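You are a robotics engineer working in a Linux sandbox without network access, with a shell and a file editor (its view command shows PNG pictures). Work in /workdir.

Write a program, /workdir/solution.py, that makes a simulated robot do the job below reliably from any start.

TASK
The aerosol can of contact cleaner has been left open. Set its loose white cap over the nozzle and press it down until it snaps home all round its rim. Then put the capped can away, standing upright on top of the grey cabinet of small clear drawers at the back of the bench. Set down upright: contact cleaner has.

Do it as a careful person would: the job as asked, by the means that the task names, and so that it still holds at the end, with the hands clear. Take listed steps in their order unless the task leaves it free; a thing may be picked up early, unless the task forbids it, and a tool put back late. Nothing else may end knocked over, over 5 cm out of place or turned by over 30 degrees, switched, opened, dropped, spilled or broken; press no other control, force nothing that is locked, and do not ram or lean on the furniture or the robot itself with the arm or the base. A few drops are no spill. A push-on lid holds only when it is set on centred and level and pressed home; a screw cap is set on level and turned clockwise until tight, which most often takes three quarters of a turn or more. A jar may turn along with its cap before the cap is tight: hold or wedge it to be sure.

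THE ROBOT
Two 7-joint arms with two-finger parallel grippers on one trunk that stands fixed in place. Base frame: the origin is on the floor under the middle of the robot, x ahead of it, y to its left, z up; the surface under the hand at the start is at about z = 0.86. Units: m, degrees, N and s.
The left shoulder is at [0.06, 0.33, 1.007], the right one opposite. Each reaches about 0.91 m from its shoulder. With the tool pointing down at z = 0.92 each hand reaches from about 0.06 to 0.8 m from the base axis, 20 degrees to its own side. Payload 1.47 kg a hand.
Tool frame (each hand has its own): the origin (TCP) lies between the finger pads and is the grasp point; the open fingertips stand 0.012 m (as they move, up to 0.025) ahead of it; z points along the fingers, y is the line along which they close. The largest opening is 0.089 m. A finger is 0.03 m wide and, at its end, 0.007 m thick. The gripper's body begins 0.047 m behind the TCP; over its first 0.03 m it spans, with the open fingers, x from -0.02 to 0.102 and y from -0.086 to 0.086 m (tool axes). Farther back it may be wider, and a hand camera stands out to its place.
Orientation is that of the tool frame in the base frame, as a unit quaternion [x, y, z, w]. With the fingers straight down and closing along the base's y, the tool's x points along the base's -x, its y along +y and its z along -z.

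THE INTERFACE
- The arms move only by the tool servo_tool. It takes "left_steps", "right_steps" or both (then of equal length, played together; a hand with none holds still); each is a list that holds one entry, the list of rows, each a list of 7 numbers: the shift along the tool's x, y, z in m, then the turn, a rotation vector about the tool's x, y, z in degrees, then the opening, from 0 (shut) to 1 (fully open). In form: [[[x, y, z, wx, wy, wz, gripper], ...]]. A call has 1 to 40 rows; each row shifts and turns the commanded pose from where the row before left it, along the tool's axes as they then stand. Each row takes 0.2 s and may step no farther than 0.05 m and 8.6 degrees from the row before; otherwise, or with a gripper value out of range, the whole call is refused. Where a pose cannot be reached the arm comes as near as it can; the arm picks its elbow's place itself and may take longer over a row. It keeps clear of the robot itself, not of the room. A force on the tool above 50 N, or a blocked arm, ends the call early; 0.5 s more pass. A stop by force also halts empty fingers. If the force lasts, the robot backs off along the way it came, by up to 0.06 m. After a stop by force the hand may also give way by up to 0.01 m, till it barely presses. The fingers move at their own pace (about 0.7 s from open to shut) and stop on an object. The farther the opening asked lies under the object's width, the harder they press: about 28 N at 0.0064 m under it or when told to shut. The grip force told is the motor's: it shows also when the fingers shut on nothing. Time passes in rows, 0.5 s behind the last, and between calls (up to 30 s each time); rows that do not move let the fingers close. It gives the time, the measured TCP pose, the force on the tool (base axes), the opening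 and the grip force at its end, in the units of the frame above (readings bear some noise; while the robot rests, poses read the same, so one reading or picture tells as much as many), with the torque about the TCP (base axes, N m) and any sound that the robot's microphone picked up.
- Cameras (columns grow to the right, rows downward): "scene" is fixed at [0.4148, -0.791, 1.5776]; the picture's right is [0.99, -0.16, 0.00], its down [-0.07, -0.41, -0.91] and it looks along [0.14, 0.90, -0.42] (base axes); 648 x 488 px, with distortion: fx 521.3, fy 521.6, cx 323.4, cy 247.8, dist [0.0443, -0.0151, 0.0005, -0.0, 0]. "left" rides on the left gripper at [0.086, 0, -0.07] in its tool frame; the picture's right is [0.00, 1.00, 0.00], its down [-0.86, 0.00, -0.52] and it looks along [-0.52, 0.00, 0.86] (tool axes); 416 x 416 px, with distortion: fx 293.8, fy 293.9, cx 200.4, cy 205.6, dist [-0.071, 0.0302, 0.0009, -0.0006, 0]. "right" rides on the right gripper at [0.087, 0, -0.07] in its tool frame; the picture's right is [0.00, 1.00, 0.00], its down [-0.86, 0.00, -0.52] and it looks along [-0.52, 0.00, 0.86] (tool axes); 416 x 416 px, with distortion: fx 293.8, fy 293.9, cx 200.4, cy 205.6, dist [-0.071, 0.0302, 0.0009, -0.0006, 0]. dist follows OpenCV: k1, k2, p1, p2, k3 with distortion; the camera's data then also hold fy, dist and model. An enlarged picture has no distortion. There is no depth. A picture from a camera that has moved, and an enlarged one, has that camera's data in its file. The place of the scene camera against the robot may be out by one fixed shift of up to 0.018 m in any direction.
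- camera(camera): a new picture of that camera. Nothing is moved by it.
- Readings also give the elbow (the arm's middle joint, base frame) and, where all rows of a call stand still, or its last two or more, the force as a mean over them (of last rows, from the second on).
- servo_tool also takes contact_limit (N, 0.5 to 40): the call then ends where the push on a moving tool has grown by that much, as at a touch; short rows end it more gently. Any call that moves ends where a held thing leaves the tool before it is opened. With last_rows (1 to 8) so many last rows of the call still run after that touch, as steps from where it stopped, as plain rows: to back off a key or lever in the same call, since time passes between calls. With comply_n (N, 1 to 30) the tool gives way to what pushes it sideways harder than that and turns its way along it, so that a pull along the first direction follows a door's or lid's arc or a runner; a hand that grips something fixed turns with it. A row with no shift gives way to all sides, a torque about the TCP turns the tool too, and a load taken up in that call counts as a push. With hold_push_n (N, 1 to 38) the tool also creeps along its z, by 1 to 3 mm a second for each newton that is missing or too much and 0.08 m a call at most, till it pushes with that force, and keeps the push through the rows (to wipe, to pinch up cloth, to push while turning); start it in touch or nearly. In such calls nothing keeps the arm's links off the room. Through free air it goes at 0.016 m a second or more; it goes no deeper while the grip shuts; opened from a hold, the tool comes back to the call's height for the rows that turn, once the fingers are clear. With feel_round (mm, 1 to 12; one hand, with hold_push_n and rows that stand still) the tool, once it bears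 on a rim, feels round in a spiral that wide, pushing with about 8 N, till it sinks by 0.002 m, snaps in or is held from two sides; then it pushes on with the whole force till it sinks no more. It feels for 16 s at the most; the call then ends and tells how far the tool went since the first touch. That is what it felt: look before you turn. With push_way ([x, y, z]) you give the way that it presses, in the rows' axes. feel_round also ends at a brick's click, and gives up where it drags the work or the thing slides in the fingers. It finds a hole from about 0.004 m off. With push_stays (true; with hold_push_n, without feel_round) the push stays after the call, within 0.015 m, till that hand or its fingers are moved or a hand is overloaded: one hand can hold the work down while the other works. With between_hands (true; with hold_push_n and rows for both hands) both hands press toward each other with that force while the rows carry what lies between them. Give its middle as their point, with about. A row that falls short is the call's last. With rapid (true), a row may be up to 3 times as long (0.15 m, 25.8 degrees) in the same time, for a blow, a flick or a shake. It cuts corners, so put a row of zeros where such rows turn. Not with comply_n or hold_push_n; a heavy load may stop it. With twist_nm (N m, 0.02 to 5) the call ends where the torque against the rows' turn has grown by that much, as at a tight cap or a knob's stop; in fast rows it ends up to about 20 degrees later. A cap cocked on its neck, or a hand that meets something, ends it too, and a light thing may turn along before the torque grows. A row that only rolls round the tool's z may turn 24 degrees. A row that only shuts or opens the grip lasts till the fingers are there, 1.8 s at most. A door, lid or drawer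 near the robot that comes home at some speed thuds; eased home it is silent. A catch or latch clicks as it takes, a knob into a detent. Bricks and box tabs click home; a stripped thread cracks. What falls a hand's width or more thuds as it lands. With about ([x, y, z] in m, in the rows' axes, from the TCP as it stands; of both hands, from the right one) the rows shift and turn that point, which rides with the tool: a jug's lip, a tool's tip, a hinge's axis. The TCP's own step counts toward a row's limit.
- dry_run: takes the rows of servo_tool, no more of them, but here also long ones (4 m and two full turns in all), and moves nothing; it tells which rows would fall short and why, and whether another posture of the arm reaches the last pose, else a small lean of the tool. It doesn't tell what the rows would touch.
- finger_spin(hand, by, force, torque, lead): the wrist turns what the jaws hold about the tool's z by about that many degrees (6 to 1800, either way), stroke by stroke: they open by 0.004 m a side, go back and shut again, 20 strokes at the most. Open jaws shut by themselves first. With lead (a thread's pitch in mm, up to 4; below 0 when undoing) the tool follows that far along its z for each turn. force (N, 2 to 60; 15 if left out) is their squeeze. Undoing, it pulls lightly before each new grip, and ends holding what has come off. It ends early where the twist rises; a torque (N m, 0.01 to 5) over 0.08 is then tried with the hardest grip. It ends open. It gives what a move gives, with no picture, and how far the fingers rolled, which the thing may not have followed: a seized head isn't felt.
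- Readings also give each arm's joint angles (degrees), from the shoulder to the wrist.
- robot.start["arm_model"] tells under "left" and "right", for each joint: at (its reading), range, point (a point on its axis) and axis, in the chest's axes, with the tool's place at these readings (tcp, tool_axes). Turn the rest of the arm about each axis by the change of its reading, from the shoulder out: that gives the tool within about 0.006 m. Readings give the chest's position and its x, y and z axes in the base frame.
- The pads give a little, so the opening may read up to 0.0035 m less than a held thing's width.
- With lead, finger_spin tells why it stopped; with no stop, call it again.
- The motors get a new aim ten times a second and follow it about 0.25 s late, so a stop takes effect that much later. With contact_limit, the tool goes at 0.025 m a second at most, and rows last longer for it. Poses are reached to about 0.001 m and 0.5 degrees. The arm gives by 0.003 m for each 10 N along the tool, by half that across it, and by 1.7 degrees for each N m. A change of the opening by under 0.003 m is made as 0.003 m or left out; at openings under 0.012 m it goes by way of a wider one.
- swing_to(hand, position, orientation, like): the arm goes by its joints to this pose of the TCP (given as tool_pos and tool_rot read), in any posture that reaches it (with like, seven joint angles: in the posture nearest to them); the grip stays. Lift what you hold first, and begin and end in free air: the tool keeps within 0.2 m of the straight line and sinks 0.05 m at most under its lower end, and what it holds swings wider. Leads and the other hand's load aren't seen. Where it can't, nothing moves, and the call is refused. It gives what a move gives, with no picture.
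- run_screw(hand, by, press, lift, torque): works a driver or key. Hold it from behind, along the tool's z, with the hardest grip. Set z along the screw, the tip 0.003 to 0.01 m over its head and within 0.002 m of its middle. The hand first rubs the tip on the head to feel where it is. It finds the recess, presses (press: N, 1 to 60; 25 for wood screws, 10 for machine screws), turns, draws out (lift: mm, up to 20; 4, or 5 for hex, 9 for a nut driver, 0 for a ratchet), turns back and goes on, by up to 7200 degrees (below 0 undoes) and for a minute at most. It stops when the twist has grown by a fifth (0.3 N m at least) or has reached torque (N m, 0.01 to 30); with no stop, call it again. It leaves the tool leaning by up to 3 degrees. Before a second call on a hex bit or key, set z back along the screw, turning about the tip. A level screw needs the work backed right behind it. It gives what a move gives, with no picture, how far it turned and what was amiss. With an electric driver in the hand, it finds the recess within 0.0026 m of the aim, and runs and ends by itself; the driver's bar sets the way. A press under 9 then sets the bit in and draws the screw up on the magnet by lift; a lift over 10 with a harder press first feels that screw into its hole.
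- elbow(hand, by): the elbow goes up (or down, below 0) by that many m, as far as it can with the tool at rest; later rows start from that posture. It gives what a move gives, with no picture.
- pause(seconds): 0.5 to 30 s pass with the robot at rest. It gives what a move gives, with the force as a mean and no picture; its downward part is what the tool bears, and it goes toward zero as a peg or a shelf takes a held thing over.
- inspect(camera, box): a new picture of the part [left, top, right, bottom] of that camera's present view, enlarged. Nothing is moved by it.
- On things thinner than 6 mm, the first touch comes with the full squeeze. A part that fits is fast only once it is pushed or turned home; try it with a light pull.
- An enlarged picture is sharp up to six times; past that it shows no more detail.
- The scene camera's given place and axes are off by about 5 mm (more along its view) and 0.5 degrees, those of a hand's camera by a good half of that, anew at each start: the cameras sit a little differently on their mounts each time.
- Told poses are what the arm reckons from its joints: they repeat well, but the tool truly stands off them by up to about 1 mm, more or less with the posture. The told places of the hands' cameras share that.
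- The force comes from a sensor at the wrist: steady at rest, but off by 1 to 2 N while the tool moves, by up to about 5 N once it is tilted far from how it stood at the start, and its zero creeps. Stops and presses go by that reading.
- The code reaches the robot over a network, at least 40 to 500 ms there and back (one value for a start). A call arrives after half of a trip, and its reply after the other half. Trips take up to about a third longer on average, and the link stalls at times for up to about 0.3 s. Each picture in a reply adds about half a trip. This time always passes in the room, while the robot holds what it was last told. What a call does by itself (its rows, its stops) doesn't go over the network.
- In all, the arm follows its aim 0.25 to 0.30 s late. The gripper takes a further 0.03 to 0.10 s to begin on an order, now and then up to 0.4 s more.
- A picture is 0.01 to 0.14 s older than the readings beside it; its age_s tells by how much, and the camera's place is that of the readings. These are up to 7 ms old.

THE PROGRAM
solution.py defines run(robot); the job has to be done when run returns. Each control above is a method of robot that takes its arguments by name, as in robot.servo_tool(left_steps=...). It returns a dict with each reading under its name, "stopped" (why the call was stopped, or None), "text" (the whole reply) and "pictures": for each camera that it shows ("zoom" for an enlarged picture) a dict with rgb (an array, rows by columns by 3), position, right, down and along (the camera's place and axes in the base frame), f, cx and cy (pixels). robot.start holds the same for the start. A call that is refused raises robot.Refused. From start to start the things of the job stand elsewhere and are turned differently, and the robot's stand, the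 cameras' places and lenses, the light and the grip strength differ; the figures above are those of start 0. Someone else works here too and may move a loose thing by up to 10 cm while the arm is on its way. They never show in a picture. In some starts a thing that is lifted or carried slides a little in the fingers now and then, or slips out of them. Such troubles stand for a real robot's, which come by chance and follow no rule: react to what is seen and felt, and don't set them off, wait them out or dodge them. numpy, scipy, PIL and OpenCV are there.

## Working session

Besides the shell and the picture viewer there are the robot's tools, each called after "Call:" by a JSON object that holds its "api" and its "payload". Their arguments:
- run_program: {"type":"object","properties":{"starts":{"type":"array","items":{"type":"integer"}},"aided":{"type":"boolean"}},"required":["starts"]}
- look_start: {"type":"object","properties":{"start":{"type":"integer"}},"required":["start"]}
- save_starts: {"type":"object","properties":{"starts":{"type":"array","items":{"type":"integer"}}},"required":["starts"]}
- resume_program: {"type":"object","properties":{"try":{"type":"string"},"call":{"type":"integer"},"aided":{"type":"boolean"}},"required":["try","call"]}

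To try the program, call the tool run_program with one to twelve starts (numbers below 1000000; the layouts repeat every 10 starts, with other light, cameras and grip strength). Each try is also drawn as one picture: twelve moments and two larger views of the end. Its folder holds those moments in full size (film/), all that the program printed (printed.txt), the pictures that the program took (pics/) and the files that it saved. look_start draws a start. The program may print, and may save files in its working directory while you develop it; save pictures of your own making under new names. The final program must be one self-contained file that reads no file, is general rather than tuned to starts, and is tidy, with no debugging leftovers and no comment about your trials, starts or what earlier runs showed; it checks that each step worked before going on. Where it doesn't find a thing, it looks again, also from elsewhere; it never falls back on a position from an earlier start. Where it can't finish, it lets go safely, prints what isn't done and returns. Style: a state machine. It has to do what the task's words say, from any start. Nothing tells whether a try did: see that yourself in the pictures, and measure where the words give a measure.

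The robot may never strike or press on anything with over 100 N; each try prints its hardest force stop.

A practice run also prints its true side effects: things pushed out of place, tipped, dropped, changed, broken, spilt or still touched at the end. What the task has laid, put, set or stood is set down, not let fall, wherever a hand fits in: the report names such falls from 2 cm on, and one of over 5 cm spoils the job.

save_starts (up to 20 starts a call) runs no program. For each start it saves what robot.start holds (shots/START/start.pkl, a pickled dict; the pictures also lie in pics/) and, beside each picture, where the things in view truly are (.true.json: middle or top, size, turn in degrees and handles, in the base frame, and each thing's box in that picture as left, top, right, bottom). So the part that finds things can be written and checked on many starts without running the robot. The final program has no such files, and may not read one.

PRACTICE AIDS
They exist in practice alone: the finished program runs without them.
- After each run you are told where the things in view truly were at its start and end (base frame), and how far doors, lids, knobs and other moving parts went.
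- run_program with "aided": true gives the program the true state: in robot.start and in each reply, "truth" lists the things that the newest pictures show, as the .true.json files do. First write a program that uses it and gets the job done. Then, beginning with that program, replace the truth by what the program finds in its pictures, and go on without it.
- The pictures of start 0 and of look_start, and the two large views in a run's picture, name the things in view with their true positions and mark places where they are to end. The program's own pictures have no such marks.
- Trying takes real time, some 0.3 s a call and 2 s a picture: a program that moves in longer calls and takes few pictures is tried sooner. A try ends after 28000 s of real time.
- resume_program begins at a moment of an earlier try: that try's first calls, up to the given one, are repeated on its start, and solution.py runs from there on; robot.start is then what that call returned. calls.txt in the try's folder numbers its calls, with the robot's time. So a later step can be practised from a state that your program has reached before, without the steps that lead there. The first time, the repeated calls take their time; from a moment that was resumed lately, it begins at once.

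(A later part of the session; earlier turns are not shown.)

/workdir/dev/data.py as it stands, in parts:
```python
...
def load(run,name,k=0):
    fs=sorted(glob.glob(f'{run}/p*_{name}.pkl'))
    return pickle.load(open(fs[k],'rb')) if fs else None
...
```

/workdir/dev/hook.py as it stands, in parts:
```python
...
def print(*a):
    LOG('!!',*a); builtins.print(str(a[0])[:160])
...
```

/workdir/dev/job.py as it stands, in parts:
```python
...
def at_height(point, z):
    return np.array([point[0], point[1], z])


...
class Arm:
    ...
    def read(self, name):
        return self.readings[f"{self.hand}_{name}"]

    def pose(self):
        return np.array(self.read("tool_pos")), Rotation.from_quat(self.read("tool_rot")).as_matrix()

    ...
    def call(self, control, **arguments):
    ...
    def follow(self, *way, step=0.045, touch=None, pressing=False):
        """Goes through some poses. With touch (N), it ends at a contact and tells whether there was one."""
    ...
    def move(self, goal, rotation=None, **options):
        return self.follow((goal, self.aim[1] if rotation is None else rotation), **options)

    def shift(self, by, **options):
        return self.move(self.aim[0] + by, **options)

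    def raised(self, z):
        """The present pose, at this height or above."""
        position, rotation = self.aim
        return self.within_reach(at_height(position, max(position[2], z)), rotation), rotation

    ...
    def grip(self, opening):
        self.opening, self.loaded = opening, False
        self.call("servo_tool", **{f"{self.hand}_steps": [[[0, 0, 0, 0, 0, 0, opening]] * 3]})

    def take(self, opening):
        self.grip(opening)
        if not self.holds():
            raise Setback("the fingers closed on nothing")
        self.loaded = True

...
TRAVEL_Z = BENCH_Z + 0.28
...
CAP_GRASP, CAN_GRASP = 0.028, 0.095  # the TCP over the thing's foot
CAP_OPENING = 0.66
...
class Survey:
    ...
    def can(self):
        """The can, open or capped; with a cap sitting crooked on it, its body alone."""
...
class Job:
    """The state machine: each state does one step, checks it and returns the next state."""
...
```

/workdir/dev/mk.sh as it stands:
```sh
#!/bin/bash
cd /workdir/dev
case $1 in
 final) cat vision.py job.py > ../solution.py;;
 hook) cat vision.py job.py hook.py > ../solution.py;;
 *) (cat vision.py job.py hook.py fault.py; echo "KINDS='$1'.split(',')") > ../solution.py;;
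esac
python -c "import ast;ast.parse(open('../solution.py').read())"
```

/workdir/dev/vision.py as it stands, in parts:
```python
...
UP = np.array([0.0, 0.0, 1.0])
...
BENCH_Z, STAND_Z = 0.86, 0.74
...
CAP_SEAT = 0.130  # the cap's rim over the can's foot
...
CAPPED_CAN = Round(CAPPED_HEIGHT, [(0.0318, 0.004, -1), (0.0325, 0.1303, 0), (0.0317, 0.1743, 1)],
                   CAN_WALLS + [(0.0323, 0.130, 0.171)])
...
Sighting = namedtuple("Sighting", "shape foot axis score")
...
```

```bash
cd /workdir/runs; for r in 020_start103 020_start100 015_start31 015_start28; do echo "--- $r"; awk '/== seat_cap/{p=1} /== find_cabinet/{if(p&&c++>=0)exit} p' $r/log.txt | grep -v "see\|dry" | sed -E 's/ q=\[[^]]*\]//' | cut -c1-150 | head -24; done; python - <<'E'
import pickle,glob
for r in ['020_start103','020_start100','020_start101']:
    for f in sorted(glob.glob(f'/workdir/runs/{r}/p*.pkl'))[8:13:2]:
        t=pickle.load(open(f,'rb'))['truth']; print(r,f[-22:],{k:v for k,v in t['lid'].items() if k not in('box','name')})
E
```

```text
--- 020_start103
== seat_cap r
 35s servo r [0.3949 0.0584 1.0862] F=[0.2, -0.4, -0.4] w=0.0616 g=10.3 
 pic8 ('lid', [0.394, 0.059, 1.08], 0) ('con', [0.394, 0.059, 0.941], 0)
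 39s servo r [0.3949 0.0581 1.0194] F=[0.1, 0.0, 0.3] w=0.0651 g=27.6 STOP
 41s servo r [0.395  0.0582 1.0184] F=[0.3, -0.2, -0.7] w=0.0889 g=0.0  heard: snap
 42s servo r [0.3948 0.0587 1.1391] F=[0.0, -0.3, -0.4] w=0.0889 g=0.1 
== press_cap r
 45s swing r [0.3952 0.0583 1.1397] F=[0.3, -0.1, -0.3] w=0.0889 g=0.0 
 pic9 ('lid', [0.394, 0.059, 1.014], 0) ('con', [0.394, 0.059, 0.941], 0)
 49s swing r [0.3941 0.058  1.1398] F=[0.2, 0.1, -0.1] w=0.0889 g=0.1 
 pic10 ('lid', [0.394, 0.059, 1.014], 0) ('con', [0.394, 0.059, 0.941], 0)
  over [0.3947 0.0582 0.86  ] 0.68
 51s servo r [0.3941 0.058  1.1398] F=[0.2, 0.1, 0.0] w=0.0 g=22.3 
 52s servo r [0.3946 0.0584 1.0812] F=[0.4, -0.2, 0.1] w=0.0 g=22.6 
 54s servo r [0.3944 0.0584 1.0611] F=[0.0, -0.3, -0.1] w=0.0 g=22.1 STOP
 56s servo r [0.3949 0.0591 1.0607] F=[-2.3, -2.9, 19.2] w=0.0 g=22.2 
 58s servo r [0.395  0.059  1.0606] F=[-3.0, -3.4, 24.9] w=0.0 g=21.6 
 59s servo r [0.3947 0.0579 1.0902] F=[0.4, -0.2, -0.5] w=0.0 g=23.0 
 61s servo r [0.3946 0.0579 1.0903] F=[0.3, -0.1, -0.5] w=0.0889 g=0.1 
 62s servo r [0.3955 0.0581 1.1392] F=[0.0, -0.1, -0.4] w=0.0889 g=0.0 
--- 020_start100
== seat_cap r
 34s servo r [0.3745 0.0239 1.086 ] F=[0.0, 0.0, -0.3] w=0.0624 g=7.9 
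 pic8 ('lid', [0.375, 0.023, 1.08], 0) ('con', [0.374, 0.024, 0.941], 0)
 39s servo r [0.374  0.0246 1.0194] F=[-0.2, 0.3, 0.7] w=0.0653 g=19.1 STOP
 41s servo r [0.3737 0.0245 1.0186] F=[0.2, 0.1, 0.6] w=0.0884 g=0.0 
 42s servo r [0.3744 0.0247 1.1393] F=[0.7, 0.0, 0.1] w=0.0884 g=0.0 
== press_cap r
 45s swing r [0.3738 0.0247 1.1405] F=[0.5, -0.4, 0.4] w=0.0884 g=0.0 
 pic9 ('lid', [0.374, 0.024, 1.014], 0) ('con', [0.374, 0.024, 0.941], 0)
 48s swing r [0.3741 0.0244 1.1403] F=[0.2, -0.2, 0.0] w=0.0884 g=0.0 
 pic10 ('lid', [0.374, 0.024, 1.014], 0) ('con', [0.374, 0.024, 0.941], 0)
  over [0.3742 0.0244 0.86  ] 0.73
 51s servo r [0.3741 0.0243 1.1401] F=[0.1, -0.6, -0.2] w=0.0 g=21.0 
 52s servo r [0.3743 0.0245 1.0808] F=[-0.2, -0.1, 0.0] w=0.0 g=21.1 
 54s servo r [0.3746 0.0247 1.0616] F=[0.2, -0.4, 0.8] w=0.0 g=22.0 STOP
 56s servo r [0.3748 0.0253 1.0603] F=[-2.4, -3.2, 19.5] w=0.0 g=21.8  heard: snap
 57s servo r [0.3748 0.0254 1.0603] F=[-3.2, -4.0, 24.2] w=0.0 g=21.8 
 59s servo r [0.3736 0.024  1.0904] F=[0.0, -0.1, -0.4] w=0.0 g=21.5 
 61s servo r [0.3737 0.024  1.0905] F=[-0.2, -0.3, -0.3] w=0.0889 g=0.0 
 62s servo r [0.3735 0.0239 1.1398] F=[-0.3, -0.3, -0.3] w=0.0889 g=0.2 
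--- 015_start31
== seat_cap r
 33s servo r [0.2497 0.0779 1.0852] F=[0.2, -0.2, -0.3] w=0.0625 g=8.9 
 pic8 ('lid', [0.25, 0.077, 1.079], 0) ('con', [0.249, 0.077, 0.941], 0)
 37s servo r [0.2498 0.0781 1.0192] F=[0.0, -0.1, 1.1] w=0.0661 g=17.3 STOP
 38s servo r [0.2498 0.0781 1.0192] F=[0.1, 0.0, 0.4] w=0.0887 g=0.0  heard: snap
 40s servo r [0.25   0.0773 1.1399] F=[0.5, 0.3, -0.2] w=0.0887 g=0.0 
== press_cap r
 42s swing r [0.2497 0.0775 1.14  ] F=[0.0, -0.1, -0.2] w=0.0887 g=0.0 
 pic9 ('lid', [0.25, 0.077, 1.014], 0) ('con', [0.25, 0.077, 0.941], 0)
 45s swing r [0.2509 0.0776 1.1399] F=[0.1, 0.1, 0.3] w=0.0887 g=0.1 
 pic10 ('lid', [0.25, 0.077, 1.014], 0) ('con', [0.25, 0.077, 0.941], 0)
  over [0.2507 0.078  0.86  ] 0.68
 47s servo r [0.2508 0.0777 1.1399] F=[0.1, 0.3, 0.1] w=0.0 g=22.5 
 48s servo r [0.2505 0.0777 1.081 ] F=[0.1, -0.3, 0.2] w=0.0 g=22.9 
 50s servo r [0.2507 0.0781 1.062 ] F=[0.1, -0.8, 0.5] w=0.0 g=22.3 STOP
 53s servo r [0.251  0.0794 1.0618] F=[-1.3, -4.4, 20.3] w=0.0 g=22.3 
 54s servo r [0.2511 0.0803 1.0619] F=[-1.8, -5.2, 26.2] w=0.0 g=21.8 
 56s servo r [0.2507 0.0776 1.0904] F=[0.7, 0.2, 0.0] w=0.0 g=23.1 
 57s servo r [0.2506 0.0778 1.0901] F=[0.5, 0.1, -0.3] w=0.0887 g=0.0 
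 58s servo r [0.2503 0.0779 1.1397] F=[0.4, -0.2, -0.2] w=0.0887 g=0.2 
--- 015_start28
== seat_cap r
 41s servo r [0.2762 0.0822 1.0851] F=[0.0, -0.5, -0.2] w=0.0624 g=9.8 
 pic8 ('lid', [0.276, 0.082, 1.079], 0) ('con', [0.276, 0.081, 0.941], 0)
 46s servo r [0.2762 0.0814 1.0189] F=[0.0, -0.6, 0.7] w=0.0656 g=18.6 STOP
 48s servo r [0.2762 0.0814 1.0189] F=[-0.1, -0.4, -0.4] w=0.0888 g=0.0  heard: snap
 49s servo r [0.2761 0.0811 1.1397] F=[-0.4, -0.5, -0.4] w=0.0888 g=0.0 
== press_cap r
 52s swing r [0.2761 0.0812 1.1397] F=[0.1, -1.0, -0.1] w=0.0888 g=0.0 
 pic9 ('lid', [0.276, 0.081, 1.014], 0) ('con', [0.276, 0.081, 0.941], 0)
 56s swing r [0.2761 0.0814 1.1399] F=[0.1, -0.3, 0.3] w=0.0888 g=0.0 
 pic10 ('lid', [0.276, 0.081, 1.014], 0) ('con', [0.276, 0.081, 0.941], 0)
  over [0.2765 0.0814 0.86  ] 0.63
 59s servo r [0.2762 0.0814 1.1398] F=[0.2, -0.3, -0.1] w=0.0 g=22.3 
 61s servo r [0.2767 0.0815 1.0807] F=[0.1, -0.9, -0.3] w=0.0 g=22.7 
 63s servo r [0.2763 0.0817 1.0612] F=[0.2, -0.7, 0.3] w=0.0 g=21.7 STOP
 66s servo r [0.2766 0.083  1.0608] F=[-1.7, -4.4, 21.5] w=0.0 g=22.3 
 67s servo r [0.2767 0.083  1.0607] F=[-2.5, -4.9, 26.9] w=0.0 g=21.8 
 69s servo r [0.2765 0.0809 1.0903] F=[-0.1, -0.5, -0.4] w=0.0 g=22.2 
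 72s servo r [0.2764 0.0809 1.0903] F=[-0.2, -0.4, -0.3] w=0.0888 g=0.1 
 73s servo r [0.2767 0.0809 1.1397] F=[0.1, -0.4, -0.2] w=0.0888 g=0.1 
020_start103 t103/p09_press-cap.pkl {'centre': [0.394, 0.059, 1.014], 'size': [0.066, 0.066, 0.046], 'yaw': -89.0, 'tilt': 0, 'foot_top_z': [0.991, 1.037]}
020_start103 3/p11_find-cabinet.pkl {'centre': [0.394, 0.059, 1.014], 'size': [0.066, 0.066, 0.046], 'yaw': -89.0, 'tilt': 0, 'foot_top_z': [0.991, 1.037]}
020_start103 tart103/p13_survey.pkl {'centre': [0.394, 0.059, 1.014], 'size': [0.066, 0.066, 0.046], 'yaw': -89.0, 'tilt': 0, 'foot_top_z': [0.991, 1.037]}
020_start100 t100/p09_press-cap.pkl {'centre': [0.374, 0.024, 1.014], 'size': [0.066, 0.066, 0.046], 'yaw': -89.0, 'tilt': 0, 'foot_top_z': [0.991, 1.037]}
020_start100 0/p11_find-cabinet.pkl {'centre': [0.374, 0.024, 1.013], 'size': [0.066, 0.066, 0.046], 'yaw': -89.0, 'tilt': 0, 'foot_top_z': [0.99, 1.036]}
020_start100 tart100/p13_survey.pkl {'centre': [0.374, 0.024, 1.013], 'size': [0.066, 0.066, 0.046], 'yaw': -89.0, 'tilt': 0, 'foot_top_z': [0.99, 1.036]}
020_start101 t101/p09_press-cap.pkl {'centre': [0.249, 0.077, 1.014], 'size': [0.066, 0.066, 0.046], 'yaw': -85.0, 'tilt': 0, 'foot_top_z': [0.991, 1.037]}
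020_start101 1/p11_find-cabinet.pkl {'centre': [0.249, 0.077, 1.013], 'size': [0.066, 0.066, 0.046], 'yaw': -85.0, 'tilt': 0, 'foot_top_z': [0.99, 1.036]}
020_start101 tart101/p13_survey.pkl {'centre': [0.249, 0.077, 1.013], 'size': [0.066, 0.066, 0.046], 'yaw': -85.0, 'tilt': 0, 'foot_top_z': [0.99, 1.036]}
```

```bash
cd /workdir/dev; cat vision.py job.py > ../solution.py; cat >> ../solution.py <<'E'

def run(robot):
    job = Job(robot); arm = job.arm = job.right; job.watcher = job.left
    arm.aim = arm.pose()
    job.can = Sighting(CAPPED_CAN, at_height(arm.pose()[0], BENCH_Z), UP, 1.0)
    def tell(tag):
        r = arm.call("camera", camera="right")
        print(tag, [(t["name"][:3], t["centre"], t["tilt"]) for t in r.get("truth", []) if t["name"] in ("lid", "contact cleaner can")], arm.read("ft_force"), arm.sounds)
    tell("before")
    grasp = job.can.foot + (CAP_SEAT + CAP_GRASP) * UP
    arm.move(grasp, touch=4); arm.take(CAP_OPENING)
    arm.shift(0.012 * UP, step=0.002); arm.call("pause", seconds=0.6); tell("pulled")
    arm.move(grasp - 0.004 * UP, touch=3); arm.grip(1.0); arm.follow(arm.raised(TRAVEL_Z)); tell("after")
E
```

```text
(no output)
```

Call:
{"api": "resume_program", "payload": {"try": "021_start200", "call": 34, "aided": true}}

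```text
start 200: the program ran to its end; ended at 81 s after 10 calls; force stops 0; side effects: none; picture: runs/022_start200/film.png
truly, at the start (base frame, m): contact cleaner can middle [0.374, 0.024, 0.941], turned 51.0 degrees; small parts cabinet top top [0.864, 0.055, 1.16], turned -90.0 degrees; drive pulley middle [0.45, 0.285, 0.867], turned -90.0 degrees; brass gear middle [0.48, 0.34, 0.866], turned -90.0 degrees; sponge middle [0.46, 0.48, 0.876]; nylon pinion middle [0.51, 0.275, 0.866], turned -90.0 degrees; stripped tape transport middle [0.465, 0.2, 0.868], turned -87.0 degrees
truly, at the end (base frame, m): contact cleaner can middle [0.374, 0.024, 0.941], turned 51.0 degrees; small parts cabinet top top [0.864, 0.055, 1.16], turned -90.0 degrees; lid middle [0.375, 0.024, 1.014], turned -89.0 degrees; 4.5 x 6 mm washer screw middle [0.497, 0.033, 0.866], turned -127.0 degrees; universal joint middle [0.506, 0.009, 0.867], turned 86.0 degrees; 5 x 6 mm washer screw middle [0.503, 0.042, 0.865], turned -167.0 degrees; thin panel nut middle [0.474, 0.094, 0.861], turned -70.0 degrees; catch block middle [0.483, 0.098, 0.864], turned -74.0 degrees; joint yoke middle [0.519, 0.003, 0.867], turned to 2.2 degrees (shut -40.0, open 40.0); thin panel nut middle [0.518, 0.035, 0.861], turned -46.0 degrees; catch block middle [0.514, 0.082, 0.864], turned 70.0 degrees; channel bracket middle [0.509, 0.119, 0.864], turned -81.0 degrees; roller bracket middle [0.544, -0.028, 0.865], turned -90.0 degrees; stripped tape transport middle [0.465, 0.2, 0.868], turned -87.0 degrees; clutch disc middle [0.581, 0.134, 0.863], turned -88.0 degrees; sealed polythene bag middle [0.599, 0.128, 0.869]
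truly, parts that move: joint yoke turns from -40 (shut) to 40 (open) degrees: 2.2 at the start, 2.2 to 2.2 on the way, 2.2 at the end; input selector turns from -55 (shut) to 55 (open) degrees: -55 at the start, -55 to -55 on the way, -55 at the end; test key slides from 0 (shut) to 2 (open) mm: -0 at the start, -0 to -0 on the way, -0 at the end
before [('con', [0.374, 0.024, 0.941], 0), ('lid', [0.375, 0.024, 1.014], 0)] [-0.3, -0.1, -0.3] 
pulled [('con', [0.374, 0.024, 0.953], 0), ('lid', [0.374, 0.024, 1.026], 0)] [-0.2, -0.4, -1.8] 
after [('con', [0.374, 0.024, 0.941], 0), ('lid', [0.375, 0.024, 1.014], 0)] [0.2, -0.2, -0.4]
```

```bash
cd /workdir/dev; ./mk.sh final
```

```text
(no output)
```

```bash
cd /workdir; cmp solution.py runs/021_start200/solution.py && echo same; cat dev/fault.py
```

```text
same

# ---------------- staged troubles, for practice
import os, random, re
OFF=0.004
def next_kind(rnd):
    m=re.search(r'start(\d+)',os.getcwd())
    return KINDS[int(m.group(1))%len(KINDS)] if m else rnd.choice(KINDS)
def _fault_run(robot):
    rnd=random.Random(int(robot.start['pictures']['scene']['rgb'].astype(int).sum())); kind=next_kind(rnd); done=[]
    builtins.print('FAULT',kind,os.getcwd()[-12:]); LOG('!! FAULT',kind)
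    job=Job(robot); arm=job.right
    def let_go():
        robot.servo_tool(right_steps=[[[0,0,0,0,0,0,1.0]]*2+[[0,0,0,0,0,0,arm.opening]]*5])
    old={n:getattr(job,n) for n in('seat_cap','carry_can','take_cap','take_can','press_cap')}
    def seat_cap():
        if kind.startswith('cap') and not done:
            done.append(1); p=arm.aim[0]; yaw=arm.yaw_at(p,rnd.uniform(40,300)); arm.move(at_height(p,1.12))
            if kind=='capnear':
                d=heading(rnd.uniform(-100,-30)); goal=job.can.foot+d*rnd.uniform(0.07,0.10)
                arm.swing(*arm.overhead(at_height(goal,1.14),22,bearing(-d))); arm.move(at_height(goal,0.905)); arm.grip(1.0); arm.shift(-0.2*arm.aim[1][:,2])
                raise Setback('staged')
            elif kind=='capside':
                yaw=arm.yaw_at(p,rnd.uniform(100,170)); arm.swing(*arm.overhead(at_height(p,1.14),0,yaw)); arm.move(at_height(p,1.0),tool_axes(-70,yaw)); let_go()
            elif kind=='capfar':
                goal=np.array([rnd.uniform(.2,.3),rnd.uniform(.25,.35),1.0]); yaw=-90
                job.left.swing(*job.left.overhead((0.1,0.6,1.25),0,0)); arm.swing(*arm.overhead(at_height(goal,1.14),rnd.choice([50,60]),70)); arm.move(at_height(goal,rnd.uniform(.93,1.0))); let_go(); arm.grip(1.0); arm.move(at_height(goal,1.2)); arm.swing(*arm.overhead(*BENCH_LOOKOUTS[0])); job.left.park(); raise Setback('staged')
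            elif kind=='capstand':
                goal=np.array([rnd.uniform(.04,.08),rnd.uniform(-.14,.1),rnd.uniform(.80,.86)]); arm.swing(*arm.overhead(at_height(goal,1.14),0,0)); arm.move(goal,tool_axes(rnd.choice([0,35,45]),rnd.uniform(-15,15))); let_go()
            elif kind=='capover':
                arm.move(at_height(job.can.foot+heading(rnd.uniform(0,360))*rnd.uniform(0.008,0.018),1.085)); let_go()
            else:
                f=rnd.random(); arm.move(at_height(p*f+(1-f)*job.can.foot,1.085)); let_go()
        if kind=='movecan' and not done:
            done.append(1); job.can=job.can._replace(foot=job.can.foot+heading(rnd.uniform(0,360))*rnd.uniform(0.04,0.1))
        return old['seat_cap']()
    def carry_can():
        if kind.startswith('can') and not done:
            done.append(1); place,R=job.berth(); a=arm.raised(1.075); b=place+0.155*UP-0.17*level_way(R)
            if kind=='canlow': arm.move(at_height(a[0],rnd.uniform(0.98,1.075)))
            else:
                f=rnd.random(); arm.follow(a,(a[0]+f*(b-a[0]),a[1])); LOG('!! drop at',arm.aim[0])
            let_go()
        return old['carry_can']()
    def take_can():
        global CAN_GRASP
        if kind=='slide' and not done:
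            done.append(1); d=rnd.uniform(0.02,0.075); LOG('!! slide',d); CAN_GRASP+=d
            try: return old['take_can']()
            finally: CAN_GRASP-=d; job.rest=(job.rest[0]-d*UP,job.rest[1])
        return old['take_can']()
    def take_cap():
        if kind=='movecap' and not done:
            done.append(1); job.cap=job.cap._replace(foot=job.cap.foot+heading(rnd.uniform(0,360))*rnd.uniform(0.04,0.1))
        return old['take_cap']()
    for f in(seat_cap,carry_can,take_can,take_cap): setattr(job,f.__name__,f)
    job.run()
run=_fault_run
```

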